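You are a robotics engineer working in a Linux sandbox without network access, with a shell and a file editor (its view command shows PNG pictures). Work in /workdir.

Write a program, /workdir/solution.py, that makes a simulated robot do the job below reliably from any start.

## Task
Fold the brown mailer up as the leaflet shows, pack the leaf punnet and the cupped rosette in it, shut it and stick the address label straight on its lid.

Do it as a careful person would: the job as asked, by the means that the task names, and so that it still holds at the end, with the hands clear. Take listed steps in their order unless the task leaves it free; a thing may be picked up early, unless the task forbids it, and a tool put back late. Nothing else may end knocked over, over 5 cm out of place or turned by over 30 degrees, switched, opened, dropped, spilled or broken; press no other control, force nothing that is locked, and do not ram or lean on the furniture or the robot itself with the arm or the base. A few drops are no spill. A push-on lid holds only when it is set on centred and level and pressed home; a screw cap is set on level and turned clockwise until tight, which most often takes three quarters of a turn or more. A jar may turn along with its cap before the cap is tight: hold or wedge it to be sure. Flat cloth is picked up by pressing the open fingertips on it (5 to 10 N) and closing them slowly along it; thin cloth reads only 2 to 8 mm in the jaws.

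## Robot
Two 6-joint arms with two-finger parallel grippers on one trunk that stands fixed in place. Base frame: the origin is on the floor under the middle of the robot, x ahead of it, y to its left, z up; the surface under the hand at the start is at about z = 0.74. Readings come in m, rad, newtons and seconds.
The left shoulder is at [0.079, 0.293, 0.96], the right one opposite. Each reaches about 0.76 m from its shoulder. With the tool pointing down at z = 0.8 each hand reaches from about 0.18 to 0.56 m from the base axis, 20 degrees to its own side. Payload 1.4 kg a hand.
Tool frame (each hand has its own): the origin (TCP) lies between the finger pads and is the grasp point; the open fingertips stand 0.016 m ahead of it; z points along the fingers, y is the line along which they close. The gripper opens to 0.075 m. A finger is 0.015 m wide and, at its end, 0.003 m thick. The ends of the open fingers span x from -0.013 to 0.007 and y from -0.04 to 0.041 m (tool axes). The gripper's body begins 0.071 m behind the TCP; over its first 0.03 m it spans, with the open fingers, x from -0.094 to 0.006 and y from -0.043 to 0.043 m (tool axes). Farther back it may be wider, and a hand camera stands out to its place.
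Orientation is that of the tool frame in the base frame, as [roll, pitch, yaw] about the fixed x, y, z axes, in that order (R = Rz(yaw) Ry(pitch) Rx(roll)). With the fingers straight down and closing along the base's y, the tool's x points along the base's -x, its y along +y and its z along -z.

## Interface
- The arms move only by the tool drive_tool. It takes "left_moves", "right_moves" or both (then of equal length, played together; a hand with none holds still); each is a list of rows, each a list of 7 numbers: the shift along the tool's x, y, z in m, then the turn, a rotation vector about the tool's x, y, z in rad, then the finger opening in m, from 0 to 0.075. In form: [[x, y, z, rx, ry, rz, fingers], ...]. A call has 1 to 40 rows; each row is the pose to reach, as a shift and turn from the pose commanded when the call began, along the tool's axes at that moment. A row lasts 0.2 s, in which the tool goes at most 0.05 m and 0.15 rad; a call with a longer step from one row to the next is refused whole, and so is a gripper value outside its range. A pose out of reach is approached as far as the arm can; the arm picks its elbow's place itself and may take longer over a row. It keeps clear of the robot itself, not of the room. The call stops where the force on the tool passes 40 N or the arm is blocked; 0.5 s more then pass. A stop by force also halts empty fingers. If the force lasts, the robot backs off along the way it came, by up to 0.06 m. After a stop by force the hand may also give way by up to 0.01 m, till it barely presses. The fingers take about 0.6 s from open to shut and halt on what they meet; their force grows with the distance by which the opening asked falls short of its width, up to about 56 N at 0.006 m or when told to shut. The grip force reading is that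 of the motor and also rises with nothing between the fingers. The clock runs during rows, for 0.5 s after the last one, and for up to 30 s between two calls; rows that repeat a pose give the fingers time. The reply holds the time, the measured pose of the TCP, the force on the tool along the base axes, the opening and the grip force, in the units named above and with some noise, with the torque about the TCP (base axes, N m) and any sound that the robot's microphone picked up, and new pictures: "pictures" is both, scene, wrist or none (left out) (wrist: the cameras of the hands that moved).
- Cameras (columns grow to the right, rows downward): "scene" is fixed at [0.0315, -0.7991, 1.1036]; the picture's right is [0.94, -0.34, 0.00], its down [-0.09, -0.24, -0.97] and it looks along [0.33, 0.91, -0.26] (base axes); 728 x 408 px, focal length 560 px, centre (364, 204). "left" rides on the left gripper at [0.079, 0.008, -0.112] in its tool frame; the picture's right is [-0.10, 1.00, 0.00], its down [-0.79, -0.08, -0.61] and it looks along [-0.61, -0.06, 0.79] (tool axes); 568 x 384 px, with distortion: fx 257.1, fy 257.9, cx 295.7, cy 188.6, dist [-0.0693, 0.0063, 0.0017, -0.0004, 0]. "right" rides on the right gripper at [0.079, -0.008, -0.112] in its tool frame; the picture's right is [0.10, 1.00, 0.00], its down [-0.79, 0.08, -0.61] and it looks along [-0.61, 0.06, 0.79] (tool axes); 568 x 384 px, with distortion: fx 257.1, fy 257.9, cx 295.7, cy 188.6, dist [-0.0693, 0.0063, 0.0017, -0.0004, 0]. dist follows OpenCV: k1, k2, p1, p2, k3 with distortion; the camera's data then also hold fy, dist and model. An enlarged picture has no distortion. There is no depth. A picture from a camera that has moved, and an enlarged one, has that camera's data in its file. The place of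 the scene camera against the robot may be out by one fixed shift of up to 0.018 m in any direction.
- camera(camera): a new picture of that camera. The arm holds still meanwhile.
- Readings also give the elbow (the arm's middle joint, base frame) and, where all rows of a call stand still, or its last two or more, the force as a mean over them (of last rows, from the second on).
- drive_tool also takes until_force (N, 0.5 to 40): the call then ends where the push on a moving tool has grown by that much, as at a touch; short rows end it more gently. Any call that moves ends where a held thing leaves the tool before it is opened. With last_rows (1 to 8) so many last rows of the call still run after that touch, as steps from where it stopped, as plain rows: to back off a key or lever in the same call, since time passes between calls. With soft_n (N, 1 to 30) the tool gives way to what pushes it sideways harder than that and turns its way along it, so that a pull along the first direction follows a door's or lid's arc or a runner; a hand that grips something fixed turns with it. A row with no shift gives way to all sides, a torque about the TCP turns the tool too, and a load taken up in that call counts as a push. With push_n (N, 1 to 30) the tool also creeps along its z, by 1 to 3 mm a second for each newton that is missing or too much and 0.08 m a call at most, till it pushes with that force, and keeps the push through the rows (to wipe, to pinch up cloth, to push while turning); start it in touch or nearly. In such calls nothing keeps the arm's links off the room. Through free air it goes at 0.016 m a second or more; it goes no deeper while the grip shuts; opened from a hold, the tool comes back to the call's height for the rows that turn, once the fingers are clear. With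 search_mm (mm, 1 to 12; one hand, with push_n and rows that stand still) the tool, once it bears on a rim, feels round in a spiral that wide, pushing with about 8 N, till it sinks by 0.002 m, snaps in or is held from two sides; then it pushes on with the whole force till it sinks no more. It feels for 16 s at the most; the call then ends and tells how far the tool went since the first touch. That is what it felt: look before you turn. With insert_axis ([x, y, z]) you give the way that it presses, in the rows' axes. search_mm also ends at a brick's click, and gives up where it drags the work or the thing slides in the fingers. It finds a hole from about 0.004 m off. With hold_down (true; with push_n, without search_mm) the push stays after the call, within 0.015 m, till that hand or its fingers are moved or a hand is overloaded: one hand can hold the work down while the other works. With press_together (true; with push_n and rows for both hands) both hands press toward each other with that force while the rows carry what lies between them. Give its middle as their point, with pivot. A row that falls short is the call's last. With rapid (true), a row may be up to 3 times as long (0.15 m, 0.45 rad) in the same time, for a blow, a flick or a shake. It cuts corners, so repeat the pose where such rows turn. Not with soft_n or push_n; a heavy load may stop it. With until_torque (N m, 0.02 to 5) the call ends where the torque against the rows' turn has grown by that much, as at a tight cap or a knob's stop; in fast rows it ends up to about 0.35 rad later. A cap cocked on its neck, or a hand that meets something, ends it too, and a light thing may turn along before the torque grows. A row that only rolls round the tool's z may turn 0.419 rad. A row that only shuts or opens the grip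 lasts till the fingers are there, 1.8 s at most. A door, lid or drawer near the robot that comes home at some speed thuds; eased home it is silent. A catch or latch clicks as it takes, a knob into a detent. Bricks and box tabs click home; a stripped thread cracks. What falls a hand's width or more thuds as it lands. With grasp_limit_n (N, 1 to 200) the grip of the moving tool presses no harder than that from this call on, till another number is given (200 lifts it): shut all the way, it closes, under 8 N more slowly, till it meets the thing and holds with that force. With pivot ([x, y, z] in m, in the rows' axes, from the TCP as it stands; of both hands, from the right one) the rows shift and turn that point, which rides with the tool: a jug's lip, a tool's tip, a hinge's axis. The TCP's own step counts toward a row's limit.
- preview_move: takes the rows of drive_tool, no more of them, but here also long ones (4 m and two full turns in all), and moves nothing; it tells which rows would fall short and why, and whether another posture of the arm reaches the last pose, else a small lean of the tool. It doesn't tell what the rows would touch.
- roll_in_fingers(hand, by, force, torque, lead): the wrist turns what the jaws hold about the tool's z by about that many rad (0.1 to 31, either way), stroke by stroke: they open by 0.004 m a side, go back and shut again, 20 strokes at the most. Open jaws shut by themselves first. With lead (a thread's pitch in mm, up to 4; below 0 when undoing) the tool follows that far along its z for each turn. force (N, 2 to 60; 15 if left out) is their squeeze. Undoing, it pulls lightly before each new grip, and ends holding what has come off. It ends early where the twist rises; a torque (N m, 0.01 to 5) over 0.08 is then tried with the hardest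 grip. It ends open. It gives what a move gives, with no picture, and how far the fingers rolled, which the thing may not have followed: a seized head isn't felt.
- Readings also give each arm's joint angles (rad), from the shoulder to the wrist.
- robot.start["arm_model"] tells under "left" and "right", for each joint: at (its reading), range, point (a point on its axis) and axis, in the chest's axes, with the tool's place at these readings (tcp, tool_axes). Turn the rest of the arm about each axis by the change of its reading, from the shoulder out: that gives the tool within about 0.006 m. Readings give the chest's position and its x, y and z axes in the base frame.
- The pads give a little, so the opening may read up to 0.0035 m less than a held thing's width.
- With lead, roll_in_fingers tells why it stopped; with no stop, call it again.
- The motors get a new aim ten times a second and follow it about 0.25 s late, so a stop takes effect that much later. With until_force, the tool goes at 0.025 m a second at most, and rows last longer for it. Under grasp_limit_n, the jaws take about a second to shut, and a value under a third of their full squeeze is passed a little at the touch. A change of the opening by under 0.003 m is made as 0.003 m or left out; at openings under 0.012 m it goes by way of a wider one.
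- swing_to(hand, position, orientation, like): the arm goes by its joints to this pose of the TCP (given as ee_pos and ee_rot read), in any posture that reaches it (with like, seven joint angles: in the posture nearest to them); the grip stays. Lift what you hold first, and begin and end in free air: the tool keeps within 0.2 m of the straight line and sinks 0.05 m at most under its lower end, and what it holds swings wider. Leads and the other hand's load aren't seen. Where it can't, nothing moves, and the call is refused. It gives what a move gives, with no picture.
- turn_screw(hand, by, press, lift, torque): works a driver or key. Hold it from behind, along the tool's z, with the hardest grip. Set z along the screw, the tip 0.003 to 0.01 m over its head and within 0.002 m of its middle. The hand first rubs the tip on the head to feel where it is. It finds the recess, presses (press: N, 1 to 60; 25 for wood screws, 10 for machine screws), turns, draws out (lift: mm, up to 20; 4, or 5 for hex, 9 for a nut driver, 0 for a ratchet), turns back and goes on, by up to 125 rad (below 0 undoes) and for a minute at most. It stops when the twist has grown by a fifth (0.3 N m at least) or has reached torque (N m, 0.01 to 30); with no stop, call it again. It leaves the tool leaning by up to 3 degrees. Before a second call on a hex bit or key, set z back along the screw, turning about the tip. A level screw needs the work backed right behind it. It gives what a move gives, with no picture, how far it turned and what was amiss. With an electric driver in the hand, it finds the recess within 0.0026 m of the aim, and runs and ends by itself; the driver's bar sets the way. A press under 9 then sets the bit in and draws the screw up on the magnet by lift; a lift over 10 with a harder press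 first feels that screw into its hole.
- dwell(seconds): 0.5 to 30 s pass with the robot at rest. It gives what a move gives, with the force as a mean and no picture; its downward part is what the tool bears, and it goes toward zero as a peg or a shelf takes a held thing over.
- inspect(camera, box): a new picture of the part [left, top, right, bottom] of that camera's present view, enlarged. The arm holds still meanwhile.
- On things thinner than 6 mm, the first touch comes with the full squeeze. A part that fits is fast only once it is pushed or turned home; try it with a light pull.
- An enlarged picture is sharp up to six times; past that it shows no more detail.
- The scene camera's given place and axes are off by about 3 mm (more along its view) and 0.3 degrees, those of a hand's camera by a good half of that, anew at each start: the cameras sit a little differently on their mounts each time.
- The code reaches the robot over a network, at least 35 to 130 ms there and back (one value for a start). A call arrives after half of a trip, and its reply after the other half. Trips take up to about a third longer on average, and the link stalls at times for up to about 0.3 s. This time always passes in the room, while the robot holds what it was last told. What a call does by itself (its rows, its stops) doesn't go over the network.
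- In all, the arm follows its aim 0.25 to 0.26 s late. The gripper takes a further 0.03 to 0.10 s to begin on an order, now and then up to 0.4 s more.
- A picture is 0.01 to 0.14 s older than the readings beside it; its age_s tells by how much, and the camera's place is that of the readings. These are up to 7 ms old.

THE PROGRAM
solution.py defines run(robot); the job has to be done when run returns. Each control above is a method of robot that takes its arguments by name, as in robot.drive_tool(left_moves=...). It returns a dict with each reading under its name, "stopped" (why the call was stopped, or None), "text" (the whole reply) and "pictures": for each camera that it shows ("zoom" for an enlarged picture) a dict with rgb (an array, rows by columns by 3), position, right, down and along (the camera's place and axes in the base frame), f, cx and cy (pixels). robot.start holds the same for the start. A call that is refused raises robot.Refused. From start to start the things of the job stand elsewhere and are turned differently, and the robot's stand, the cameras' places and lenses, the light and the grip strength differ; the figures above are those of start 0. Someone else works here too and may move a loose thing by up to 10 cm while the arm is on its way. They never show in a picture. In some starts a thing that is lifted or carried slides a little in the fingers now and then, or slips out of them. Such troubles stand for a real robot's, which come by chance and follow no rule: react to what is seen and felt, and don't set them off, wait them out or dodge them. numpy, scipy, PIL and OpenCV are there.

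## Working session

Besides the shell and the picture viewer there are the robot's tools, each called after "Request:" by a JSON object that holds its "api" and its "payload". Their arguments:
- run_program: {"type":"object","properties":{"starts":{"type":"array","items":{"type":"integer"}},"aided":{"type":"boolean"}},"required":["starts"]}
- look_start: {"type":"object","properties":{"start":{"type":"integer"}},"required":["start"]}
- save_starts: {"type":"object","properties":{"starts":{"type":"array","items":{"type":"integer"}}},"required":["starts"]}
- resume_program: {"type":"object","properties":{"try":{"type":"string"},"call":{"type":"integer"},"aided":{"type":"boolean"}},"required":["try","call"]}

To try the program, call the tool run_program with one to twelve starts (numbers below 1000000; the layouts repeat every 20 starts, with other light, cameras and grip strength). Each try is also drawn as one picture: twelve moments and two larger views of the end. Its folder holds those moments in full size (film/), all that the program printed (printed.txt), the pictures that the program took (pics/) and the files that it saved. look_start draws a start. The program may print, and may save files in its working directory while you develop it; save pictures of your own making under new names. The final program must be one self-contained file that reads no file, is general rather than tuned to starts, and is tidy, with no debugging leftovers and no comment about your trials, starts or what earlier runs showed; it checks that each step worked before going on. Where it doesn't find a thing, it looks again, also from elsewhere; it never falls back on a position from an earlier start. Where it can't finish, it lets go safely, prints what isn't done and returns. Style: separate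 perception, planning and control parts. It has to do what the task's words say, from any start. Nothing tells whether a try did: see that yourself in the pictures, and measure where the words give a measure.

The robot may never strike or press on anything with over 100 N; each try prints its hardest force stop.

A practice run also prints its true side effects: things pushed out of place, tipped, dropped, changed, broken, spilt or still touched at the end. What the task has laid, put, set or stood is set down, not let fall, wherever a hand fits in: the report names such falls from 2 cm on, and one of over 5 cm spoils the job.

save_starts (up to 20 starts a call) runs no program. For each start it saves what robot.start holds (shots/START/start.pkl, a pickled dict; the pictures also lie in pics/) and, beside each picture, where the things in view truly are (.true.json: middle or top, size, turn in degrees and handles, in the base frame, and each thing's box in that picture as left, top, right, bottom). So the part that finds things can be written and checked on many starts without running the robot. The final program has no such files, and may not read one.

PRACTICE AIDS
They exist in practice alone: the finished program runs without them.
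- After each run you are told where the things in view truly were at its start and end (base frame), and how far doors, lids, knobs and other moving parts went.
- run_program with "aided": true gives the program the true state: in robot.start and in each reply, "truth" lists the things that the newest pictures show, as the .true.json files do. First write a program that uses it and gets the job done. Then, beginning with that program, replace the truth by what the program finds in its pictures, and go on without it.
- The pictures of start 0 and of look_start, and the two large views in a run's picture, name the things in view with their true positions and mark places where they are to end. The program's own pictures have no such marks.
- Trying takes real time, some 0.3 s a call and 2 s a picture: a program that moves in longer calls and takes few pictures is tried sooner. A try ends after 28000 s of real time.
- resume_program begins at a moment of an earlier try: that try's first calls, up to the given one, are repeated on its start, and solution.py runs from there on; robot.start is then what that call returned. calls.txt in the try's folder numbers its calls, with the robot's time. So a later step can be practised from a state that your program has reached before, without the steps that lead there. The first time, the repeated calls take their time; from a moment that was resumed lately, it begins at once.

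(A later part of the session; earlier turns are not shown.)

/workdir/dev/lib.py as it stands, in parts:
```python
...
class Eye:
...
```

```bash
cd /workdir; cat src/g_folds.py src/h_goods.py src/i_lid.py src/j_label.py; cat dev/spy.py dev/build.py dev/g1.py
```

```text
# ======================================================================
# Planning: the folds. Each is a list of keys for the hand on the given side of the mailer.
# ======================================================================

SETTING_TIME = 12


def grasp_ways(mailer, panel, into, spread):
    """Orientations with the pads on a panel's faces, pointing about along `into` in the flat blank's axes."""
    tilt = rot_z(-yaw_of(mailer.pose)) @ mailer.poses()[panel][:3, :3]
    z = unit(into)
    ways = tilt @ rot_z(np.arange(-spread, spread + 1, 6) * DEG) @ np.column_stack([np.cross(Z, z), Z, z])
    return np.concatenate([ways, ways @ rot_z(np.pi)])


ASTRIDE = (rot_x(np.arange(-24, 49, 3) * DEG)[:, None] @ rot_y(np.array([-6, 0, 6]) * DEG)
           @ rot_z(np.pi / 2) @ DOWN).reshape(-1, 3, 3)


BOTH_TIPS = (rot_z(np.arange(0, 360, 15) * DEG)[:, None] @ rot_y(np.arange(-45, 46, 9) * DEG) @ DOWN).reshape(-1, 3, 3)


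def edge_way(side, trace, lean, bow):
    """The pads stand along the heading `trace` and lean across it; given for the right hand."""
    R = rot_z(trace * DEG) @ rot_x(lean * DEG) @ DOWN @ rot_y(-bow * DEG)
    return np.diag([SIDE[side], 1, 1]) @ R @ np.diag([1, SIDE[side], 1])


def hold_down(mailer, panel, u, v, opening):
    """Press a panel on the table with both fingertips."""
    def key(w, push=0, **options):
        return Key(mailer, panel, (u, v, w), (0, 0, -push), opening, BOTH_TIPS, **options)

    return [key(55), key(1.5, rows=10, rigid=True), key(1.5, 24, rows=4, rigid=True), key(1.5, 24, rigid=True)]


def scoop_back(mailer, side):
    """Raise the back of the flat blank: a pad pushes on the edge of the wing, lifts it by friction and slips under."""
    s = SIDE[side]
    inward = heading(252 * DEG) * [s, 1, 1]

    def key(angle, way, pinch, lift, deep, rows, above=0, stop=True, **options):
        return Key(mailer.folded(back=angle), side + " wing", [92 * s, 194.5, above - 1.2] + deep * inward,
                   pinch * inward + lift * Z, 75, edge_way(side, *way), (-5.2, -s * 37.5, 0), rows, stop, **options)

    first = (182, 10, 0)
    keys = [key(0, first, 0, 0, -8, 1, 25), key(0, first, 0, 0, -8, 4, 5, settle=True), key(0, first, 0, -2, -8, 4),
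            key(0, first, 6, -1, 0, 6, stop=False), key(0, first, 6, -1, 0, 2), key(8, first, 6, 1, 0, 7),
            key(8, (180, 12, 30), 6, 1, 0, 8), key(8, (148, 22, 30), 5, 1, 0, 8), key(16, (148, 22, 30), 3.5, 1.5, 0, 4),
            key(30, (148, 22, 30), 3, 1.5, 3, 6), key(50, (160, 20, 30), 2, 1, 10, 7), key(75, (170, 20, 30), 0, 1, 25, 8),
            key(100, (180, 10, 25), 0, 1, 25, 8), key(75, (170, 20, 30), 0, 0.5, 25, 6, stop=False),
            key(50, (160, 20, 30), 0, 0, 10, 6, stop=False), key(34, (155, 20, 30), 0, 0, 0, 5, stop=False)]
    away = key(34, (155, 20, 30), 0, 0, 0, 6, 25)
    away.point[0] += s * 70 * MM
    return keys + [away]


def rocked(mailer):
    """The blank with its raised back pressed flat, so that its front stands off the table."""
    angle = min(mailer.angles["back"] - 3 * DEG, 28 * DEG)
    return Mailer(mailer.pose @ PANELS["back"].fold(-angle), mailer.angles | {"back": angle})


def rock(mailer, side):
    """Rock the blank: one fingertip presses just behind the back crease, and the base comes up against the other."""
    s, blank, behind = SIDE[side], rocked(mailer), 14
    angle = blank.angles["back"]
    ahead = np.sqrt(77.5 ** 2 - (behind * np.sin(angle)) ** 2) - behind * np.cos(angle)
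    way = edge_way(side, 180, np.arctan2(ahead * np.sin(angle), behind + ahead * np.cos(angle)) / DEG, 42)

    def key(w, push=0, **options):
        return Key(blank, "back", (45 * s, 49 + behind, w), (0, 0, -push), 75, way, (4, -s * 38.7, 0), **options)

    return [key(47), key(1.5, rows=10), key(1.5, 24, rows=4), key(1.5, 24)]


def sweep_front(mailer, side):
    """Fold the front wall of the rocked blank by its edge."""
    s, blank, start = SIDE[side], rocked(mailer), mailer.angles["front"] / DEG

    def key(angle, pinch, lift, opening, rows, point=(45, -112.9, -1.5), way=(180, -12, 20), up=22, **options):
        return Key(blank.folded(front=angle), "front", np.multiply(point, (s, 1, 1)), (0, pinch, lift), opening,
                   edge_way(side, *way), (0, s * opening / 2, -up), rows, **options)

    top = partial(key, 100, 0, 3.5, 24, way=(180, -5, 25), up=18)
    return [key(start, 0, 0, 50, 1, (45, -140, 23)), key(start, 0, 0, 50, 5, (45, -124, -8), settle=True),
            key(start, 3, 1, 50, 5), key(start, 3, 2, 50, 2, stop=True), key(max(start, 30), 2.5, 3.5, 50, 6, stop=True),
            key(70, 0, 3.5, 36, 6), top(5), top(1, stop=True), key(70, 0, 1, 36, 5), key(30, 0, 0, 50, 6),
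            key(30, 0, 0, 50, 6, (55, -165, 19))]


def overfold_back(mailer, side, top):
    """Press the back wall far over and hold it there, so that it springs back to upright."""
    s, start = SIDE[side], mailer.angles["back"] / DEG

    def key(angle, u, v, w, push, **options):
        return Key(mailer.folded(back=angle), "back", (s * u, v, w), (0, 0, push), **options)

    stages = [(start, 106, 166, -20, 1), (55, 106, 166, -18, 1), (75, 104, 166, -14, 1.5), (95, 85, 160, -5, 1.5),
              (112, 70, 135, -4, 2), (130, 55, 102, -3, 3)]
    stages = [stage for stage in stages if stage[0] >= start]
    back = [key(*stage[:4], stage[4] / 2) for stage in stages[::-1] if stage[0] > 90]
    return [key(start, 150, 166, -22, 0), *(key(*stage) for stage in stages), key(top, 55, 98, -3, 4),
            key(top, 55, 98, -3, 4, rows=2, wait=SETTING_TIME), *back, key(84, 95, 160, -22, 0),
            key(84, 150, 160, -28, 0)]


def take_front(mailer, side):
    """Pinch the front wall, which stands it upright."""
    s, angle = SIDE[side], min(mailer.angles["front"], np.pi / 2)
    v = -49 - (64 * np.cos(angle) + 33 / np.tan(angle)) / 2
    ways = grasp_ways(mailer.folded(front=90), "front", Y, 48)
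    ways = ways[ways[:, 0, 2] * s < -0.45]
    taken = Mailer(mailer.pose @ shift([0, (v + 49) * MM, 0]), mailer.angles).folded(front=90)
    u, opening = (38, 36) if mailer.angles[side + " outer"] > 1 else (48, 56)
    return [Key(mailer, "base", (s * (u + 20), v, 83), opening=opening, ways=ways),
            Key(mailer, "base", (s * u, v, 33), opening=opening, ways=ways, rigid=True, rows=8),
            Key(taken, "base", (s * u, -49, 33), ways=ways, rigid=True, rows=8)]


def fold_ear(mailer, side, wall, top, wait, flip):
    """Push an ear far round with one finger while the other backs its wall, so that it springs back square."""
    name, s, t = f"{side} {wall} ear", SIDE[side], 1 if wall == "back" else -1
    start = mailer.angles[name] / DEG
    ways = np.array([rot_z(s * t * skew * DEG) @ rot_y(s * by * DEG) @ rot_z((1 - s * flip) * np.pi / 2) @ DOWN
                     for skew in range(-6, 31, 6) for by in range(6, 55, 3)])

    def key(angle, radius, height, opening, w=-2, push=0, **options):
        return Key(mailer.folded(**{name: angle}), name, (s * (80 + radius), t * (49 + height), w), (0, 0, push),
                   opening, ways, (0, -s * t * flip * opening / 2, 0), **options)

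    sweep = [key(*stage, push=2) for stage in ((0, 37, 14, 38), (28, 39, 19, 38), (50, 38, 24, 38), (75, 35, 27, 39),
                                               (100, 31, 29, 36)) if stage[0] > start - 1]
    gap = 2 + 24 * np.sin(top * DEG)
    return [key(start, 62, 50, 38, -14), key(start, 37, 14, 38, -10), *sweep,
            key(125, 26, 29, 26, push=2, rows=3, stop=True), key(top, 24, 28, gap, push=2, rows=5),
            key(top, 24, 28, gap, push=2, rows=2, wait=wait), key(125, 26, 27, 26, push=1, rows=5),
            key(100, 28, 25, 34, -3), key(90, 30, 25, 38, -14), key(90, 30, 55, 38, -45)]


def side_key(mailer, side, angles, radius, v, w, push=0, drag=0, opening=0, **options):
    """A fingertip lies behind the inner wall; of open jaws it is the inner one."""
    s = SIDE[side]
    if opening:
        options |= {"ways": ASTRIDE, "tool": (0, s * opening / 2, 0)}
    folded = mailer.folded(**{f"{side} {part}": angle for part, angle in zip(("outer", "top", "inner"), angles)})
    return Key(folded, side + " inner", (s * (153.1 + radius), v, w), (s * drag, 0, push), opening, **options)


def roll_side(mailer, side):
    """From under the raised side flap: sweep it up, roll it in over the ears and bring the jaws round it."""
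    key = partial(side_key, mailer, side)
    return [key((7, 0, 0), 78, -34, -11), key((7, 0, 0), 50, -34, -9, stop=True),
            key((35, 0, 0), 47, -20, -10, 1.5), key((60, 0, 0), 42, -12, -4, 1.5), key((91, 0, 0), 38, -8, -3, 2),
            key((91, 20, 0), 38, -8, -3, 3, opening=1), key((91, 30, 0), 39, -8, -3, 3, opening=66, rows=12, stop=True),
            key((91, 55, 10), 42, -8, -3, 3, 1, 66), key((91, 70, 25), 45, -8, -3, 3, 1, 66, stop=True),
            key((91, 72, 55), 44, -6, -3, 2, 1, 60, stop=True), key((90, 75, 80), 42, -5, -3, 2, 0.5, 36, rows=5, stop=True),
            key((90, 85, 88), 40, -5, -1.5, opening=18, rows=5, stop=True)]


def press_ridge(mailer, side, force):
    """Leave the side wall and press its ridge home."""
    s = SIDE[side]

    def key(v, w, opening, push=0, **options):
        return Key(mailer, "base", (s * 80, v, w), (0, 0, -push), opening, ASTRIDE, **options)

    return [key(-5, 20, 30), key(-12, 80, 30, rows=6), key(-12, 80, 0, rows=4), key(-10, 65, 0, rows=4),
            key(-10, 65, 0, force, rows=4), key(-10, 65, 0, force, rows=3, stop=True), key(-10, 66, 0, rows=2),
            key(-25, 100, 0)]


# ======================================================================
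# Planning: the goods
# ======================================================================

class Good:
    """A thing to pack. It stands on the origin of its frame, and the jaws take it across its y axis (mm, N, degrees).

    It is set down with a slight tilt, which keeps the thick part of the outer finger off the side wall.
    """

    def __init__(self, size, symmetry, squeeze, place, tilt, grip, lean):
        self.size, self.squeeze = np.array(size) * MM, squeeze
        low_edge = self.size[1] / 2 * abs(np.sin(tilt * DEG))
        self.place = pose(rot_y(tilt * DEG) @ rot_z(np.pi / 2), [*np.array(place) * MM, CARD / 2 + low_edge])
        self.grip = tip_pose(rot_y(-lean * DEG) @ DOWN, np.array(grip) * MM)
        self.turns = pose(rot_z(np.arange(symmetry) * 2 * np.pi / symmetry), np.zeros(3))

    def block(self, T):
        return T @ shift(Z * self.size[2] / 2), cuboid(*self.size)


GOODS = {"rosette": Good((48, 48, 23), 24, 3, (-35, 6), 12, (0, 0, 8), 34),
         "punnet": Good((85, 52, 17), 2, 4, (27, 1), -6, (-2, 0, 5), 30)}


# ======================================================================
# Planning: the lid
# ======================================================================

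LID_TILT = 60


def take_lid(mailer, side, tilting):
    """Pinch the upper corner of the lid, to steady it for the far wing; then perhaps tilt it for the other hand."""
    s, start = SIDE[side], mailer.angles["lid"] / DEG

    def key(angle, u=48, v=197, down=0, opening=0, **options):
        folded = mailer.folded(lid=angle)
        ways = grasp_ways(folded, "lid", (-s * 0.56, -0.83, 0), 18)
        return Key(folded, "lid", (s * u, v, 0), -down * folded.poses()["lid"][2, :3], opening,
                   ways[s * ways[:, 0, 0] > 0], **({"rigid": True} | options))

    hold = [key(start, 90, 266, opening=34, rigid=False), key(start, opening=34, rows=8, settle=True),
            key(start, rows=4), key(start, down=9, rows=4, stop=True)]
    return hold + [key(20, down=6, rows=6), key(40, down=4, rows=6), key(LID_TILT, down=3, rows=6, stop=True)] * tilting


def fold_wing(mailer, side, top, wait):
    """Push a wing far round with one finger, the other backing the lid."""
    name, s = side + " wing", SIDE[side]
    start = mailer.angles[name] / DEG
    ways = np.array([rot_z(s * skew * DEG) @ rot_y(s * by * DEG) @ rot_z((1 - s) * np.pi / 2) @ DOWN
                     for skew in range(-6, 31, 6) for by in range(40, 71, 5)])

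    def key(angle, radius, height, opening, w=-2, push=0, **options):
        return Key(mailer.folded(**{name: angle}), name, (s * (72.2 + radius), 111.6 + height, w), (0, 0, push),
                   opening, ways, (0, -s * opening / 2, 0), **options)

    sweep = [key(22, 44, 43, 46, push=3.5, rows=5), key(44, 45, 44, 46, push=3, rows=5, stop=True),
             key(64, 45, 46, 46, push=2.5, rows=4, stop=True), key(84, 41, 50, 44, push=2.5, rows=4), key(102, 35, 54, 39, push=2)]
    sweep = [step for step in sweep if step.mailer.angles[name] > start * DEG]
    gap = 2 + 28 * np.sin(top * DEG)
    return [key(start, 75, 55, 46, -16), key(start, 43, 42, 46, -12, settle=True), *sweep,
            key(125, 30, 55, 29, push=2, rows=3, stop=True), key(top, 28, 55, gap, push=2, rows=5),
            key(top, 28, 55, gap, push=2, rows=2, wait=wait), key(125, 30, 55, 29, push=1, rows=5),
            key(100, 32, 55, 38, -3), key(90, 34, 55, 42, -14), key(90, 34, 65, 42, -65)]


def jaws_along_v(side, tilt):
    """Orientations whose jaws close in the mailer's v-w plane, the far finger higher by the tilt."""
    return rot_x(tilt) @ rot_y(SIDE[side] * np.arange(20, 39, 6) * DEG) @ rot_z((1 + SIDE[side]) * np.pi / 2) @ DOWN


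def lower_lid(mailer, side):
    """Take the tilted lid over and push it on till its flap lies on the front wall."""
    s, start, flat = SIDE[side], mailer.angles["lid"] / DEG, jaws_along_v(side, 0)

    def key(angle, u, v, w, down=0, **options):
        folded = mailer.folded(lid=angle)
        return Key(folded, "lid", (s * u, v, w), -down * folded.poses()["lid"][2, :3], **options)

    return [key(start, 35, 180, -40), key(start, 22, 173, -9, settle=True), key(start + 2, 20, 173, -1.5, 2, rows=3, stop=True),
            key(74, 20, 173, -1.5, 3, stop=True),
            key(87, 20, 173, -1.5, 4, ways=flat), key(87, 20, 173, -1.5, 4, ways=flat, rows=2, wait=4)]


def astride_tuck(mailer, side, lid, tuck, down=0, push=0, over_lid=0, over_tuck=0, **options):
    """One finger lies on or over the lid, and the other on or over its flap."""
    s, folded = SIDE[side], mailer.folded(lid=lid, tuck=tuck)
    poses = folded.placed(np.eye(4)).poses()
    points = {"lid": np.array([20 * s, 173, -1.5 - over_lid]), "tuck": np.array([20 * s, 245 if push else 241, -1.5 - over_tuck])}
    across = apply(poses["lid"], points["lid"] * MM) - apply(poses["tuck"], points["tuck"] * MM)
    opening = np.linalg.norm(across) / MM
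    panel, finger = ("tuck", s) if push else ("lid", -s)
    return Key(folded, panel, points[panel], push * (Z - 0.3 * Y) - down * poses[panel][2, :3], opening,
               jaws_along_v(side, np.arctan2(across[2], across[1])), (0, finger * opening / 2, 0), **options)


def bend_tuck(mailer, side):
    """With one finger holding the lid down, the other bends the flap down round the front wall."""
    key = partial(astride_tuck, mailer, side)
    raised = key(87, 0, 4, over_tuck=12, rows=10, stop=True)
    shut = Key(raised.mailer, "lid", raised.point / MM, raised.push, 1, jaws_along_v(side, -12 * DEG), rows=4)
    return [shut, raised, key(87, 0, 20, rows=4, stop=True), key(87, 12, 26, rows=4), key(87, 34, 24, rows=6, stop=True)]


def back_box(mailer, side):
    """Set a finger behind the back wall, in line with the other hand's."""
    u = -20 * SIDE[side]
    return [Key(mailer, "back", (u, 135, -35)), Key(mailer, "back", (u, 101, -12), settle=True),
            Key(mailer, "back", (u, 101, -4), rows=3, stop=True)]


def fold_tuck(mailer, side):
    """Push the end of the bent flap toward the lid's hinge, so that it folds far round and the lid stays up."""
    s, start = SIDE[side], (mailer.angles["lid"] / DEG, mailer.angles["tuck"] / DEG)

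    def key(lid, tuck, tilt, push=0, dip=0, clear=0, above=0, **options):
        folded = mailer.folded(lid=lid, tuck=tuck)
        force = push * rot_x(-dip * DEG)[:, 1] @ folded.placed(np.eye(4)).poses()["tuck"][:3, :3]
        return Key(folded, "tuck", (20 * s, 265, -1.5), force, 0, jaws_along_v(side, tilt * DEG),
                   (0, -s * (4.5 + clear), above - 14), **options)

    sweep = [key(*stage, rows=5, stop=True) for stage in ((60, 32, -8, 6, 20), (55, 55, -6, 6.5, 17), (48, 80, 0, 4.5, 17),
                                                          (40, 105, 10, 3.4, 17)) if stage[1] > start[1] + 5]
    return [key(*start, -8, clear=30), key(*start, -8, clear=6, settle=True), key(*start, -8, 1.5, 20, rows=3), *sweep,
            key(37, 130, 16, 2.6, 17, rows=6, insist=True), key(38, 104, 12, 1.5, 10, rows=6),
            key(44, 66, 10, rows=6, stop=True), key(44, 66, 10, clear=25), key(44, 66, 10, clear=25, above=60)]


def tuck_in(mailer, side):
    """With the jaws astride, press the flap in till it will clear the front wall, and bring it down behind that."""
    key = partial(astride_tuck, mailer, side, stop=True)
    lid, tuck = mailer.angles["lid"] / DEG, mailer.angles["tuck"] / DEG
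    return [key(lid, tuck, over_lid=30, over_tuck=30, stop=False), key(lid, tuck, over_lid=8, over_tuck=8, settle=True),
            key(44, 95, push=2, over_lid=5, rows=5), key(44, 118, push=2.5, over_lid=1, rows=6, insist=True),
            key(64, 114, down=2, push=2.8, rows=8), key(66, 100, 3, over_tuck=14, rows=5)]


def shut_lid(mailer, side, force):
    """Press the lid home with the finger that lies on it."""
    s = SIDE[side]

    def key(lid, down, w=-1.5, **options):
        folded = mailer.folded(lid=lid, tuck=180 - lid)
        return Key(folded, "lid", (20 * s, 176, w), -down * folded.poses()["lid"][2, :3], 57, jaws_along_v(side, -4 * DEG),
                   (0, -s * 28.5, 0), **options)

    return [key(76, 3, rows=5), key(86, 5, rows=4, stop=True), key(90, force / 2, rows=4, stop=True), key(90, force, rows=4, stop=True),
            key(90, 0, rows=3), key(90, 0, -45)]

# ======================================================================
# Planning: the label. Its frame has u to the right and v toward its heading, like the mailer's.
# ======================================================================

LABEL_PINCH, LABEL_PLACE, LID_TOP = -23, 25, 63.5


def label_grips():
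    """Poses of the TCP that pinch the label's overhanging end, in its frame, and how awkward each is."""
    choices = [(skew, lean, roll) for skew in range(-30, 31, 5) for lean in range(35, 61, 5) for roll in (0, 180)]
    grips = [tip_pose(rot_z(skew * DEG) @ rot_x(lean * DEG) @ rot_z(roll * DEG) @ DOWN, [0, LABEL_PINCH * MM, 0])
             for skew, lean, roll in choices]
    return np.array(grips), np.array([(skew / 12) ** 2 + ((lean - 58) / 12) ** 2 for skew, lean, _ in choices])


def lay_label(mailer, held):
    """Set the label's head on the lid and roll it down; `held` is its pose in the tool frame."""
    u, v, _ = apply(inv(held), TIP) / MM
    free = LABEL_SIZE[1] / 2 / MM - v

    def key(slope, back, w, **options):
        return Key(mailer, "base", (LABEL_PLACE + u, v + free - back, LID_TOP + w), ways=rot_x(-slope * DEG) @ held[:3, :3].T, **options)

    slope = 33
    run, rise = free * np.cos(slope * DEG), free * np.sin(slope * DEG)
    return [key(slope, run, rise + 25), key(slope, run, rise + 7, settle=True), key(slope, run, rise - 1, rows=3, stop=True),
            key(slope, np.sqrt(free ** 2 - 18 ** 2), 18, rows=5), key(slope, free - 1, 6, rows=5, stop=True)]


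def dab(mailer, u, v, force, ways=ANY_WAY):
    """Press a fingertip on a point of the label."""
    def key(w, push=0, **options):
        return Key(mailer, "base", (LABEL_PLACE + u, v, LID_TOP + w), (0, 0, -push), ways=ways, **options)

    return [key(12), key(1, rows=2), key(0, force, rows=2), key(0, force, rows=3), key(1, rows=2), key(12)]

import pickle,base64,zlib
np.set_printoptions(precision=2,suppress=True,linewidth=170)
class Spy:
    def __init__(s,robot,calls=0): s._r=robot; s.calls=calls; s.start=robot.start; s.Refused=robot.Refused; s.truth={}
    def __getattr__(s,n):
        f=getattr(s._r,n)
        def g(**k):
            r=f(**k); s.calls+=1
            with open('log.txt','a') as o: o.write(f"#{s.calls} {n} { {a:(len(b) if isinstance(b,list) else b) for a,b in k.items()} }\n"+'\n'.join(l for l in r['text'].split('\n') if 'truth' not in l)[:1500]+'\n')
            if r.get('truth') and r.get('pictures'): s.truth={t['name'].replace('brown mailer ',''):t for t in r['truth']}
            if r.get('stopped') or 'short' in r['text']: print('  !!',s.calls,r.get('stopped'),[l[:200] for l in r['text'].split('\n') if 'short' in l])
            for l in r['text'].split('\n'):
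                if 'sound' in l or 'click' in l or 'thud' in l or 'heard' in l: print('  ~~',s.calls,l[:150])
            return r
        return g
def _plain(o):
    if isinstance(o,Spy): return None
    if type(o).__module__==Spy.__module__: return ('@',type(o).__name__,{k:_plain(v) for k,v in o.__dict__.items() if k!='reply'})
    if isinstance(o,dict): return {k:_plain(v) for k,v in o.items()}
    if isinstance(o,(list,tuple)): return type(o)(_plain(v) for v in o)
    return o
def _rich(o):
    if isinstance(o,tuple) and len(o)==3 and isinstance(o[0],str) and o[0]=='@':
        x=object.__new__(globals()[o[1]]); x.__dict__.update({k:_rich(v) for k,v in o[2].items()}); return x
    if isinstance(o,dict): return {k:_rich(v) for k,v in o.items()}
    if isinstance(o,(list,tuple)): return type(o)(_rich(v) for v in o)
    return o
def keep(name,o): open(name+'.pkz','wb').write(zlib.compress(pickle.dumps(_plain(o)),1))
def fetch(f): return _rich(pickle.loads(zlib.decompress(open(f,'rb').read())))
def checkpoint(robot,name,*o): keep('ck_'+name,(robot.calls,o)); print('checkpoint',name,'call',robot.calls)
def restore(robot):
    calls,o=_rich(pickle.loads(zlib.decompress(base64.b64decode(CHECKPOINT))))
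    robot=Spy(robot,calls); rig=o[0]; rig.robot=robot; rig.reply=robot.start
    for a in rig.arms.values():
        for k,v in dict(push=np.zeros(3),habits=np.zeros(13),habit_slopes=np.zeros((6,13)),lessons=[]).items(): a.__dict__.setdefault(k,v)
    return (robot,)+tuple(o)

SHORT={'front wall':'F','back wall':'B','lid':'L','tuck flap':'T'}
LONG={'front wall':'front','back wall':'back','lid':'lid','tuck flap':'tuck'}
CENTRE={'base':(0,0),'front':(0,-80.2),'back':(0,80.7),'lid':(0,159),'tuck':(0,234.4)}
for _s in('left','right'):
    for _n,_k,_l,_c in(('outer wall','o','outer',(115,0)),('wall top','t','top',(149.7,0)),('inner wall','i','inner',(184,0)),('front ear','fe','front ear',(101.5,-79)),('back ear','be','back ear',(101.5,79)),('lid wing','w','wing',(95.2,159))):
        SHORT[_s+' '+_n]=_s[0]+_k; LONG[_s+' '+_n]=_s+' '+_l; CENTRE[_s+' '+_l]=(_c[0]*SIDE[_s],_c[1])
def true_mailer(T,M):
    M=M.folded(**{LONG[n]:t['now'] for n,t in T.items() if n in LONG}); seen={LONG[n]:t for n,t in T.items() if n in LONG}
    if 'brown mailer' in T: seen['base']=T['brown mailer']
    hidden=[n for n in PANELS if n not in seen and n!='base' and any(c in seen for c in family(n))]; P0=flat=pose(rot_z(yaw_of(M.pose)),[*M.pose[:2,3],.7415])
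    def make(x): return Mailer(P0@twist(x[:6]),M.angles|{n:M.angles[n]+a for n,a in zip(hidden,x[6:])})
    def res(x):
        Q=make(x).poses(); r=[x*[.01,.01,.05,.003,.003,.001,*[.001]*len(hidden)]]
        for n,t in seen.items():
            r.append(apply(Q[n],np.r_[CENTRE[n],0]*MM)-t['centre'])
            if 'axis' in t: a=Q[n][:3,:3]@PANELS[n].axis; r.append(0.1*(a*np.sign(a@t['axis'])-t['axis']))
        return np.concatenate(r)
    return make(least_squares(res,np.zeros(6+len(hidden))).x)
def show(M,brief=True):
    k={v:SHORT[n] for n,v in LONG.items()}; w=M.pose[:3,2]@rot_z(yaw_of(M.pose))
    return ' '.join(f"{k[n]}={a/DEG:.0f}" for n,a in M.angles.items() if abs(a)>2.5*DEG and not(brief and abs(a/DEG-90)<7 and k[n][1:] in('o','t','i','fe','be') and M.angles[n.split()[0]+' inner']>1.3))+' (%.0f %.0f %.0f %.1f)'%(*M.pose[:2,3]*1000,M.pose[2,3]*1000-741.5,yaw_of(M.pose)/DEG)+(' tilt u%.0f v%.0f'%tuple(w[:2]/DEG) if np.hypot(*w[:2])>1.5*DEG else '')
import sys,glob,base64
src=''.join(open(f).read() for f in sorted(glob.glob('/workdir/src/*.py')))+open('/workdir/dev/spy.py').read()
open('/workdir/dev/lib.py','w').write(src)
for a in sys.argv[1:]:
    src+=('\nCHECKPOINT=%r\n'%base64.b64encode(open(a,'rb').read()) if a.endswith('.pkz') else open(a).read())
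if sys.argv[1:]: open('/workdir/solution.py','w').write(src); compile(src,'s','exec')
import time
def run(robot):
    robot=Spy(robot); rig=Rig(robot); scene=Scene(); hands=Hands(rig,scene); eye=Eye(hands); pics={}; T={}
    def note(n,p): pics[n]=p; T.update(robot.truth)
    for h in HANDS: hands.park(h,OPEN)
    for h in HANDS:
        eye.calibrate_arm(h); s=SIDE[h]
        note(h+' over',eye.look_down_at(h,[.42,-s*.32,.78],.33))
        t=robot.truth
        for n in (['leaf punnet','cupped rosette'] if h=='left' else ['address label']):
            if n in t: note(n,eye.look_down_at(h,t[n]['centre'],.22)); note(n+' zoom',eye.zoom(h,np.array(t[n]['centre'])+[[.07,.07,0],[-.07,-.07,0],[.07,-.07,0],[-.07,.07,0]]))
            else: print('not in view',n)
        note(h+' far',eye.look_down_at(h,[.6,-s*.05,.76],.45,[-1,-s*.4,1]))
        hands.park(h)
    c0=rig.camera('scene').pose; eye.place_scene_camera(); note('scene',rig.look('scene')); print('cam',untwist(inv(c0)@rig.camera('scene').pose)*1000)
    for p in pics.values():
        if p.hand: c=rig[p.hand].calibration; p.pose=c.tool(p.joints,p.sense,p.load)@c.mount_error@p.mount
    keep('pics',(pics,T,scene.mailer,[s for s in eye.sightings])); print(show(scene.mailer),T['brown mailer']['centre'],T['brown mailer']['yaw'],robot.calls)
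```

```bash
cd /workdir; ls dev | tr '\n' ' '; echo; cat dev/c8.py; cat dev/c1.py | head -20; ls runs | tail -30 | tr '\n' ' '
```

```text
a.png b.png blank.png build.py c1.py c2.py c3.py c4.py c5.py c6.py c7.py c8.py c9.py cal1.py cal2.py common.py common2.py ctl0.py e1.py e10.py e11.py e12.py e13.py e14.py e15.py e16.py e17.py e18.py e19.py e2.py e20.py e21.py e22.py e23.py e24.py e25.py e26.py e27.py e28.py e29.py e3.py e30.py e31.py e32.py e33.py e34.py e35.py e36.py e37.py e38.py e39.py e4.py e40.py e41.py e42.py e43.py e44.py e45.py e46.py e47.py e48.py e49.py e5.py e50.py e51.py e52.py e53.py e6.py e7.py e8.py e9.py flat.py g1.py kin.py lay.py lib.py lib_old.py mont.py off.py ov.py p0.pkz piv.py pr.py pv.py rect.py spy.py t.py t1.py t2.py 
import time; t=time.time()
from lib import *
print(time.time()-t,{n:[len(p[1]) for p in l.pairs] for n,l in LOOKS.items()})
pics,T=fetch('p0.pkz')
AREA={'leaflet':(level_pose(.68,0,.74,-np.pi/2),(.35,.2),50*DEG),'label':(level_pose(.4,-.33,.815,-np.pi/2),(.27,.2),np.pi),'board':(level_pose(.42,.3,.752,-np.pi/2),(.27,.22),np.pi),'punnet':(level_pose(.42,.3,.752,-np.pi/2),(.27,.22),np.pi),'rosette':(level_pose(.42,.3,.752,-np.pi/2),(.27,.22),0)}
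TN={'label':'address label','board':'small brown potting board','punnet':'leaf punnet','rosette':'cupped rosette'}
if __name__=='__main__':
  for n,views in (('leaflet',['scene']),('leaflet',['left far','right far']),('label',['right over']),('label',['scene']),('label',['address label zoom']),('label',['left over']),('board',['left over']),('board',['scene']),('board',['left far']),('punnet',['left over']),('punnet',['leaf punnet zoom']),('punnet',['scene']),('rosette',['left over']),('rosette',['cupped rosette zoom']),('rosette',['scene'])):
    t=time.time(); P,r=LOOKS[n].search([pics[v] for v in views],*AREA[n]); x=T.get(TN.get(n))
    print(n,views,'%.2f'%r,(P[:2,3]-(x['centre'][:2] if x else 0))*1000,'%.1f'%(wrap(yaw_of(P)-(x['yaw']*DEG if x else 0))/DEG),'%.1fs'%(time.time()-t))
from lib import *
import json,pickle
def load(n):
    s=pickle.load(open(f'../shots/{n}/start.pkl','rb')); T={}
    for c in('scene','left','right'):
        for t in json.load(open(f'../shots/{n}/pics/000_{c}.true.json'))['things']: T[t['name']]=t
    return {c:Picture(d) for c,d in s['pictures'].items()},T
if __name__=='__main__':
    P,T=load(1)
    for n,t in T.items():
        if 'mailer ' not in n: print(n,{k:v for k,v in t.items() if k not in('name',)})
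067_start1 068_start1 069_start1 070_start1 071_start1 072_start1 073_start1 074_start1 075_start1 076_start1 077_start1 078_start1 079_start1 080_start1 081_start1 082_start1 083_start1 084_start1 085_start1 086_start1 087_start1 088_start1 089_start1 090_start1 091_start1 092_start1 093_start1 094_start1 095_start1 096_start0 
```

```bash
cd /workdir/dev; grep -l "take_front" *.py | tr '\n' ' '; echo; ls -t *.py | head -40 | tr '\n' ' '; echo; cat common2.py
```

```text
e15.py e19.py e27.py e32.py e38.py lib.py t.py 
lib.py c9.py c8.py c7.py c6.py c5.py c4.py c3.py c2.py g1.py c1.py t1.py e53.py e52.py e51.py e50.py e49.py t.py e48.py e47.py e46.py e45.py e44.py e43.py e42.py common2.py e41.py e40.py t2.py e39.py spy.py e38.py e37.py e36.py e35.py e34.py e33.py e32.py e31.py e30.py 
def mask_hands(p,arms):
    p.free[:4]=p.free[-4:]=0; p.free[:,:4]=p.free[:,-4:]=0
SHORT={'front wall':'F','back wall':'B','lid':'L','tuck flap':'T'}
LONG={'front wall':'front','back wall':'back','lid':'lid','tuck flap':'tuck'}
for _s in('left','right'):
    for _n,_k,_l in(('outer wall','o','outer'),('wall top','t','top'),('inner wall','i','inner'),('front ear','fe','front ear'),('back ear','be','back ear'),('lid wing','w','wing')): SHORT[_s+' '+_n]=_s[0]+_k; LONG[_s+' '+_n]=_s+' '+_l
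def lean(yaw,toward=0.0,by=0.0): return from_rotvec(np.cross(Z,heading(toward*DEG))*by*DEG)@rot_z(yaw*DEG)@DOWN
def angles(robot): return ' '.join(f"{SHORT[n]}={t['now']:.0f}" for n,t in sorted(robot.truth.items()) if n in SHORT and abs(t['now'])>1.5)
def where(robot):
    m=robot.truth.get('brown mailer'); return m and (m['centre'],m['yaw'],m['tilt'])
def lineage_of(n):
    n=PANELS[n].parent; return [] if n is None else [n]+lineage_of(n)
def about(p,axis,a):
    R=from_rotvec(unit(axis)*a*DEG); p=np.array(p,float)*MM; return pose(R,p-R@p)
def flat_pose(x,y,yaw): return pose(rot_z(yaw*DEG),[x,y,.7415])
def other(h): return 'left' if h=='right' else 'right'
def describe(L,h,T):
    R=rot_z(-yaw_of(L.M.pose))@T[:3,:3]; by=np.arccos(-R[2,2]); to=np.arctan2(-R[1,2],-R[0,2]); x=(from_rotvec(np.cross(Z,heading(to))*-by)@R)[:,0]
    return '(%d,%d,%d)'%(np.arctan2(-x[1],-x[0])/DEG%360,to/DEG%360,by/DEG)
class Lab:
    def __init__(s,robot,rig,M,things):
        s.robot,s.rig,s.M=robot,rig,M; s.things={n:(T,cuboid(*np.ptp(b.corners,axis=0),b.thickness) if isinstance(b,Slab) else cuboid(*(2*np.array(b)))) for n,(T,b) in things.items()}; s.pics='both'
    def P(s,R,p,pt=TIP): return s.M.pose@tip_pose(R,np.array(p,float)*MM,pt)
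    def F(s,f): return np.array(f,float)@s.M.pose[:3,:3].T
    def loc(s,h,pt=TIP): return (apply(inv(s.M.pose)@s.rig[h].tool(),pt)*1000).round(0)
    def force(s,h): return (s.rig[h].force@s.M.pose[:3,:3]).round(0)
    def balls(s,h): a=s.rig[h]; return arm_balls(h,inverse(h,a.tool()),a.width)
    def judge(s,h,o=None): return Judge(s.rig[h],s.things,s.balls(other(h)) if o is None else o)
    def room(s,h,g): return Room(h,{'table':TABLE,'plinth':PLINTH}|s.things|s.M.boxes(),s.balls(other(h)),g)
    def go(s,h,T,g=None):
        a=s.rig[h]; g=a.opening if g is None else g; q=inverse(h,T); assert a.margin(T)>0,('margin',a.margin(T),q)
        way=s.room(h,max(g,a.width)).way(inverse(h,a.goal),q)
        s.rig.play({h:s.rig.eased(h,s.rig.swing(h,[forward(h,q) for q in way]))},{h:g},{h:[0,0,0]}); a.learn(); s.rig.settle(h,.0015,2); a.learn(); a.bias*=0
    def path(s,h,Ts,speed=0.04,g=None,f=None,ease=True,**o):
        rows=s.rig.line(h,Ts,speed); rows=s.rig.eased(h,rows) if ease else rows
        return s.rig.play({h:rows},None if g is None else {h:g},None if f is None else {h:s.F(f)},**o)
    def press(s,h,f): s.rig.play({h:[s.rig[h].goal]*5},None,{h:[[0,0,-f*k] for k in (.2,.45,.7,1,1)]})
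    def unhold(s,h,up=40):
        a=s.rig[h]; s.rig.play({h:[a.goal]*3+s.rig.line(h,[shift([0,0,up*MM])@a.goal],0.06)},None,{h:[a.push*.6,a.push*.3,[0,0,0]]})
    def park(s,h):
        k=1 if h=='right' else -1; s.go(h,tip_pose(rot_z(k*0.3)@DOWN,[0.28,-k*0.33,0.93]))
    def see(s,tag='',move=True):
        r=s.robot; r.drive_tool(**{h+'_moves':[[0,0,0,0,0,0,s.rig[h].opening]] for h in HANDS},pictures='both'); s.take(move); print(tag,f'#{r.calls}',show(s.M))
    def take(s,move=True): s.M=true_mailer(s.robot.truth,s.M)
    def save(s,name): checkpoint(s.robot,name,s.rig,s.M,s.things)
    def plan(s,h,keys,o=None,verbose=True):
        J=s.judge(h,o); S=Stroke(J,keys)
        if verbose:
            worst={}
            for T,k in S.rows:
                for n,c in J.parts(T[None],k.span(),k.slabs()).items(): worst[n]=max(worst.get(n,0),c[0])
            print(' plan %.1f'%S.cost,len(S.rows),'rows',*[describe(s,h,T) for T,k in S.samples(6)],{n:round(float(c),1) for n,c in worst.items() if c>0.5})
        return S
    def run(s,S,start=True,braced=False):
        h=S.hand; rows=[]; o=other(h)
        if start: s.go(h,S.rows[0][0],S.rows[0][1].opening)
        for j,(T,k) in enumerate(S.rows):
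            rows.append((T,k))
            if k.stop or j==len(S.rows)-1:
                s.rig.play({h:[x[0] for x in rows]}|({o:[s.rig[o].goal]} if braced else {}),{h:[x[1].opening for x in rows]},{h:[x[1].force() for x in rows],o:[-x[1].force()*[1,1,0] for x in rows]},**({'pictures':s.pics} if k.stop else {})); rows=[]
                if k.stop and k.settle: s.rig.settle(h)
                if k.stop and k.insist:
                    for _ in range(6):
                        d=unit(k.force()*[1,1,0]); short=(s.rig[o].lag()-s.rig[h].lag())@d; print('    short %.0f'%(short*1000),s.rig[h].push@d)
                        if short<.006: break
                        f=s.rig[h].push+d*min(1.5,.4+short*50); s.rig.play({x:[s.rig[x].goal]*4 for x in HANDS},None,{h:f,o:-f*[1,1,0]})
                if k.stop: print('  ',s.loc(h,k.tool),(apply(inv(s.M.pose),k.place())*1000).round(0),s.force(h),'%.0f'%(s.rig[h].width*1000),show(true_mailer(s.robot.truth,s.M)),s.loc(o) if braced else '')
                if k.stop and k.wait: s.robot.dwell(seconds=k.wait)
def lab(robot):
    robot,rig,M,things=restore(robot); return Lab(robot,rig,M,things)
def sgn(h): return 1 if h=='right' else -1
def part(S,a,b):
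    S=copy.copy(S); S.rows=S.rows[a:b]; return S
def stops(S): return [j+1 for j,(T,k) in enumerate(S.rows) if k.stop]
```

```bash
cd /workdir/dev; cat e38.py | cut -c1-330; echo ----; cat e39.py | cut -c1-330; echo ---; cat e41.py | cut -c1-300
```

```text
def up(T,z): return shift([0,0,z*MM])@T
def goods(L):
    h='left'; a=L.rig[h]
    for name,tn in (('rosette','cupped rosette'),('punnet','leaf punnet')):
        g=GOODS[name]; t=L.robot.truth[tn]; F=pose(rot_z(t['yaw']*DEG),[*t['centre'][:2],.752]); P=F@g.turns@g.grip; c=Judge(a,{},L.balls('right')).cost(P,.07,{}); T=P[c.argmin()]
        L.go(h,up(T,45),.075); L.path(h,[T],.04); L.rig.settle(h); L.rig.grip(h,0,10,grasp_limit_n=g.squeeze); print(name,a.width,L.rig.reply[h+'_grip_force'],a.lag()*1000)
        S=L.M.pose@g.place@g.grip; w=a.width
        L.path(h,[up(T,20)],carrying=True); L.path(h,[up(T,70)],carrying=True); L.go(h,shift(L.F([0,-.045,0]))@up(S,90)); L.path(h,[up(S,78)],.04); L.rig.settle(h)
        L.path(h,[up(S,8)],.03,carrying=True); L.rig.settle(h); L.path(h,[up(S,-1)],.015,carrying=True); print(a.lag()*1000,L.force(h))
        L.rig.grip(h,w+.006); L.path(h,[up(S,75),shift(L.F([0,-.045,0]))@up(S,90)],.04); L.see('up'); t=L.robot.truth.get(tn); print(t and (apply(inv(L.M.pose),t['centre'])*1000,t['yaw'],t['tilt'])); L.go(h,tip_pose(DOWN,[.36,.24,.88]),.075); L.see('back')
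    L.rig.grip(h,.07,1,grasp_limit_n=200); L.save('packed')
def holdfront(L,h,o=None):
    S=L.plan(h,take_front(L.M,h),o); L.run(S); L.rig.grip(h,0,3); L.press(h,12); L.see('held')
def letgo(L,h):
    L.rig.play({h:[L.rig[h].goal]*3},None,{h:[0,0,0]}); L.rig.grip(h,.03); L.path(h,[L.rig[h].goal@shift([0,0,-.06])]); L.park(h)
NONE=np.array([[0,0,0,.001]])
def wing(L,h):
    o=other(h); L.park(h); holdfront(L,o,L.plan(h,fold_wing(L.M,h,148,12),NONE).swept()); L.run(L.plan(h,fold_wing(L.M,h,148,12))); L.see('wing'); L.save(h+'wing')
def plan(L):
    for yaw in (-102,-90,-78):
      L.M=L.M.placed(flat_pose(.39,-.02,yaw)).folded(lid=0,**{'left wing':90,'right wing':90}); print(yaw)
      for h in HANDS:
        L.plan(h,lower_lid(L.M,h),NONE); L.plan(h,tuck_in(L.M,h),NONE)
----
def after(S,keys):
    T,k=S.rows[-1]; k=copy.copy(k); k.ways=T[None,:3,:3]; k.stop=False; k.wait=0; k.settle=False; k.rigid=False; return [k]+keys
def release(L,h):
    L.rig.play({h:[L.rig[h].goal]*3},None,{h:[0,0,0]}); L.rig.grip(h,.026); L.path(h,[L.rig[h].goal@shift([0,0,-.08])])
def plan(L):
  for x in (.39,.42):
   for yaw in (-100,-90,-80):
    for h in HANDS:
     print(x,yaw,h)
     L.M=L.M.placed(flat_pose(x,-.02,yaw)); o=other(h); L.M=L.M.folded(**{o+' wing':90,h+' wing':90,'lid':0})
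     H=L.plan(o,take_lid(L.M,o,True),NONE); b=arm_balls(o,inverse(o,H.rows[-1][0]),0); M=L.M.folded(lid=60); K=lower_lid(M,h); L.plan(h,K[:3],b)
     if x<.4: L.plan(h,K+tuck_in(M,h),NONE)
def run(robot):
    L=lab(robot); L.see('x'); L.pics='scene'; h,o='left','right'
    L.rig.play({o:[L.rig[o].goal]*3},None,{o:[0,0,0]}); L.rig.grip(o,.03); L.see('open')
    H=L.plan(o,take_lid(L.M,o,True),NONE); n=stops(H); L.run(part(H,n[0]-1,None),False); L.see('tilted')
    K=lower_lid(L.M,h); S=L.plan(h,K[:3]); L.run(S); L.see('relay'); release(L,o); L.see('released'); L.park(o); L.save('relay')
    S=L.plan(h,after(S,K[3:])); L.run(S,False); L.see('lid'); L.save('lid')
    if L.M.angles['lid']<1.3: return
    L.run(L.plan(h,after(S,tuck_in(L.M,h))),False); L.save('in')
---
def plan(L):
    for yaw in (-100,-90,-80):
      for h in HANDS:
        L.M=L.M.placed(flat_pose(.39,-.02,yaw)).folded(lid=54,tuck=20); S=L.plan(h,fold_tuck(L.M,h),NONE); S2=L.plan(h,tuck_in(L.M.folded(lid=44,tuck=77),h),NONE); L.plan(other(h),back_box(L.M.folded(lid=36,tuck=110),other(h)),np.vstack([S.swept(),S2.swept()]))
def flat(L): L.M=L.M.placed(flat_pose(*L.M.pose[:2,3],yaw_of(L.M.pose)/DEG))
def run(robot):
    L=lab(robot); L.see('x'); L.pics='scene'; h,o='left','right'; flat(L); a=L.rig[h]
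    S=L.plan(h,[here(L,h,astride_tuck(L.M,h,87,34,24)),astride_tuck(L.M,h,87,10,3,over_tuck=8,rows=6),astride_tuck(L.M,h,65,15,over_lid=10,over_tuck=5),astride_tuck(L.M,h,50,15,over_lid=25,over_tuck=15)]); L.run(S,False); L.see('free')
    S=L.plan(h,fold_tuck(L.M,h),NONE); L.go(h,S.rows[0][0],0); L.run(L.plan(o,back_box(L.M.folded(lid=36,tuck=110),o),S.swept())); L.see('backed'); L.save('backed')
    L.run(S,False,True); L.see('folded'); L.save('folded')
    if L.M.angles['tuck']<1: return
    L.run(L.plan(h,tuck_in(L.M,h)),True,True); L.save('in')
```

```bash
cd /workdir/dev; cat e32.py | cut -c1-360; echo ----; cat e35.py e36.py | cut -c1-360 | head -40
```

```text
def plan(L):
    M0=L.M
    for x,y,yaw in ((.388,-.11,-84),(.39,-.03,-96),(.39,.02,-96),(.39,-.03,-105)):
        L.M=M0.placed(flat_pose(x,y,yaw)); print(x,y,yaw)
        S=L.plan('left',take_front(L.M,'left'),np.zeros((1,4))); o=arm_balls('left',inverse('left',S.rows[-1][0]),.003)
        for w in ('back','front'): L.plan('right',fold_ear(L.M,'right',w,150,12,1 if w=='back' else -1),o)
        L.M=L.M.folded(**{'right back ear':92,'right front ear':92}); L.plan('right',roll_side(L.M,'right'),o)
----
def run(robot):
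    L=lab(robot); h='left'; a=L.rig[h]; L.park('right'); L.see('x')
    for name,tn in (('punnet','leaf punnet'),('rosette','cupped rosette')):
        g=GOODS[name]; t=L.robot.truth[tn]; F=pose(rot_z(t['yaw']*DEG),[*t['centre'][:2],.752]); P=F@g.turns@g.grip; c=Judge(a,{},L.balls('right')).cost(P,.07,{}); T=P[c.argmin()]
        up=lambda T,z:shift([0,0,z*MM])@T
        L.go(h,up(T,45),.075); L.path(h,[T],.04); L.rig.settle(h); L.rig.grip(h,0,10,grasp_limit_n=g.squeeze); print(name,a.width,L.rig.reply[h+'_grip_force'],a.lag()*1000)
        S=L.M.pose@g.place@g.grip; w=a.width
        L.path(h,[up(T,20)],carrying=True); L.path(h,[up(T,70)],carrying=True); L.go(h,shift(L.F([0,-.045,0]))@up(S,90)); L.path(h,[up(S,78)],.04); L.rig.settle(h); L.see('above'); print(L.robot.truth.get(tn),a.width)
        L.path(h,[up(S,8)],.03,carrying=True); L.rig.settle(h); L.path(h,[up(S,-1)],.015,carrying=True); L.see('down');  print(L.robot.truth.get(tn),a.lag()*1000,L.force(h))
        L.rig.grip(h,w+.006); L.path(h,[up(S,75),shift(L.F([0,-.045,0]))@up(S,90)],.04); L.see('up'); t=L.robot.truth.get(tn); print(t and (apply(inv(L.M.pose),t['centre'])*1000,t['yaw'],t['tilt'])); L.go(h,tip_pose(DOWN,[.36,.24,.88]),.075); L.see('back')
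    L.rig.grip(h,.07,1,grasp_limit_n=200); L.save('packed')
def plan(L):
    M0=L.M.folded(tuck=0)
    for x,y,yaw in ((.398,-.024,-101),(.39,-.03,-90),(.39,-.03,-75),(.36,-.03,-90),(.39,-.03,-115)):
        L.M=M0.placed(flat_pose(x,y,yaw)); print(x,y,yaw)
        for h in HANDS:
            L.M=L.M.folded(tuck=0); L.plan(h,fold_tuck(L.M,h,140,5),np.zeros((1,4))); L.M=L.M.folded(tuck=80)
            for f in (1,-1): L.plan(h,fold_wing(L.M,h,150,12,f),np.zeros((1,4)))
```

```bash
cd /workdir/dev; cat e27.py | cut -c1-330 | head -24; echo ----; cat e31.py e33.py | cut -c1-330 | head -30
```

```text
def carry(L,h,goal):
    T=goal@inv(L.M.pose)@L.rig[h].goal; L.path(h,[T],0.06); L.M=L.M.placed(goal)
def plan(L):
    M0=L.M.folded(back=88,front=90,**{'left back ear':90,'left front ear':90})
    for x,y,yaw in ((.36,-.09,-84),(.39,-.09,-84),(.39,-.09,-95),(.39,-.09,-72),(.42,-.09,-84),(.39,-.13,-84)):
        L.M=M0.placed(flat_pose(x,y,yaw)); print(x,y,yaw)
        S=L.plan('right',take_front(L.M,'right'),np.zeros((1,4))); o=arm_balls('right',inverse('right',S.rows[-1][0]),.003)
        L.plan('left',roll_side(L.M,'left'),o)
def run(robot):
    L=lab(robot); L.see('start'); L.run(L.plan('right',overfold_back(L.M,'right',146))); L.unhold('left'); L.park('left'); L.see('back'); L.save('back')
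    L.run(L.plan('right',take_front(L.M,'right'))); L.see('pinched'); T0=L.rig['right'].goal; L.unhold('right',15); L.path('right',[T0]); L.see('set')
    carry(L,'right',flat_pose(.39,-.11,-84)); L.press('right',20); L.see('moved'); L.save('held')
    for w in ('back','front'):
        L.run(L.plan('left',fold_ear(L.M,'left',w,152))); L.see('ear'); L.save(w+'ear')
----
def carry(L,h,goal):
    T=goal@inv(L.M.pose)@L.rig[h].goal; L.path(h,[T],0.06); L.M=L.M.placed(goal)
def side(L,h):
    o=other(h); S=L.plan(h,roll_side(L.M,h)); n=stops(S); T0=L.rig[o].goal; a=L.rig[h]
    L.unhold(o,19); L.M.angles[h+' outer']=7*DEG; L.run(part(S,0,n[0])); L.path(o,[T0]); L.press(o,20); L.see('down')
    L.run(part(S,n[0],None),False); L.save(h+'round'); L.rig.grip(h,0.0,8,grasp_limit_n=8); L.see('squeezed'); print(a.width,L.rig.reply[h+'_grip_force'],L.loc(h))
    L.path(h,[shift([0,0,-0.010])@a.goal],0.015,f=[0,0,-14]); L.see('stroked'); print(a.width,L.loc(h),L.force(h))
    L.rig.play({h:[a.goal]*2},None,{h:[0,0,0]}); L.rig.grip(h,0.013,grasp_limit_n=200); L.see('13'); L.rig.grip(h,0.03); L.see('open');  L.save(h+'sq')
    L.run(L.plan(h,press_ridge(L.M,h,18)),False); L.see('ridge'); L.save(h+'side')
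def run(robot):
    L=lab(robot); side(L,'left')
def carry(L,h,goal):
    T=goal@inv(L.M.pose)@L.rig[h].goal; L.path(h,[T],0.06); L.M=L.M.placed(goal)
def side(L,h):
    o=other(h); S=L.plan(h,roll_side(L.M,h)); n=stops(S); T0=L.rig[o].goal; a=L.rig[h]
    L.unhold(o,21); L.M.angles[h+' outer']=7*DEG; L.run(part(S,0,n[0])); L.path(o,[T0]); L.press(o,20); L.see('down')
    L.run(part(S,n[0],None),False); L.save(h+'round'); L.rig.grip(h,0.0,8,grasp_limit_n=8); L.see('squeezed'); print(a.width,L.rig.reply[h+'_grip_force'],L.loc(h))
    L.path(h,[shift([0,0,-0.010])@a.goal],0.015,f=[0,0,-14]); L.see('stroked'); print(a.width,L.loc(h),L.force(h))
    L.rig.play({h:[a.goal]*2},None,{h:[0,0,0]}); L.rig.grip(h,0.013,grasp_limit_n=200); L.see('13'); L.rig.grip(h,0.03); L.see('open');  L.save(h+'sq')
    L.run(L.plan(h,press_ridge(L.M,h,18)),False); L.see('ridge'); L.save(h+'side')
def run(robot):
    L=lab(robot); a=L.rig['right']; rng=np.random.default_rng(0)
    for k in range(5):
        L.go('right',L.P(lean(rng.uniform(60,130),rng.uniform(-90,30),rng.uniform(10,45)),np.array([150,0,130])+rng.uniform(-30,30,3)),0); print((a.lag()*1000).round(1),end='')
    side(L,'right'); L.park('right')
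    L.rig.play({'left':[L.rig['left'].goal]*3},None,{'left':[0,0,0]}); L.rig.grip('left',.036); L.path('left',[L.rig['left'].goal@shift([0,0,-.06])]); L.park('left'); L.see('tray'); L.save('tray')
```

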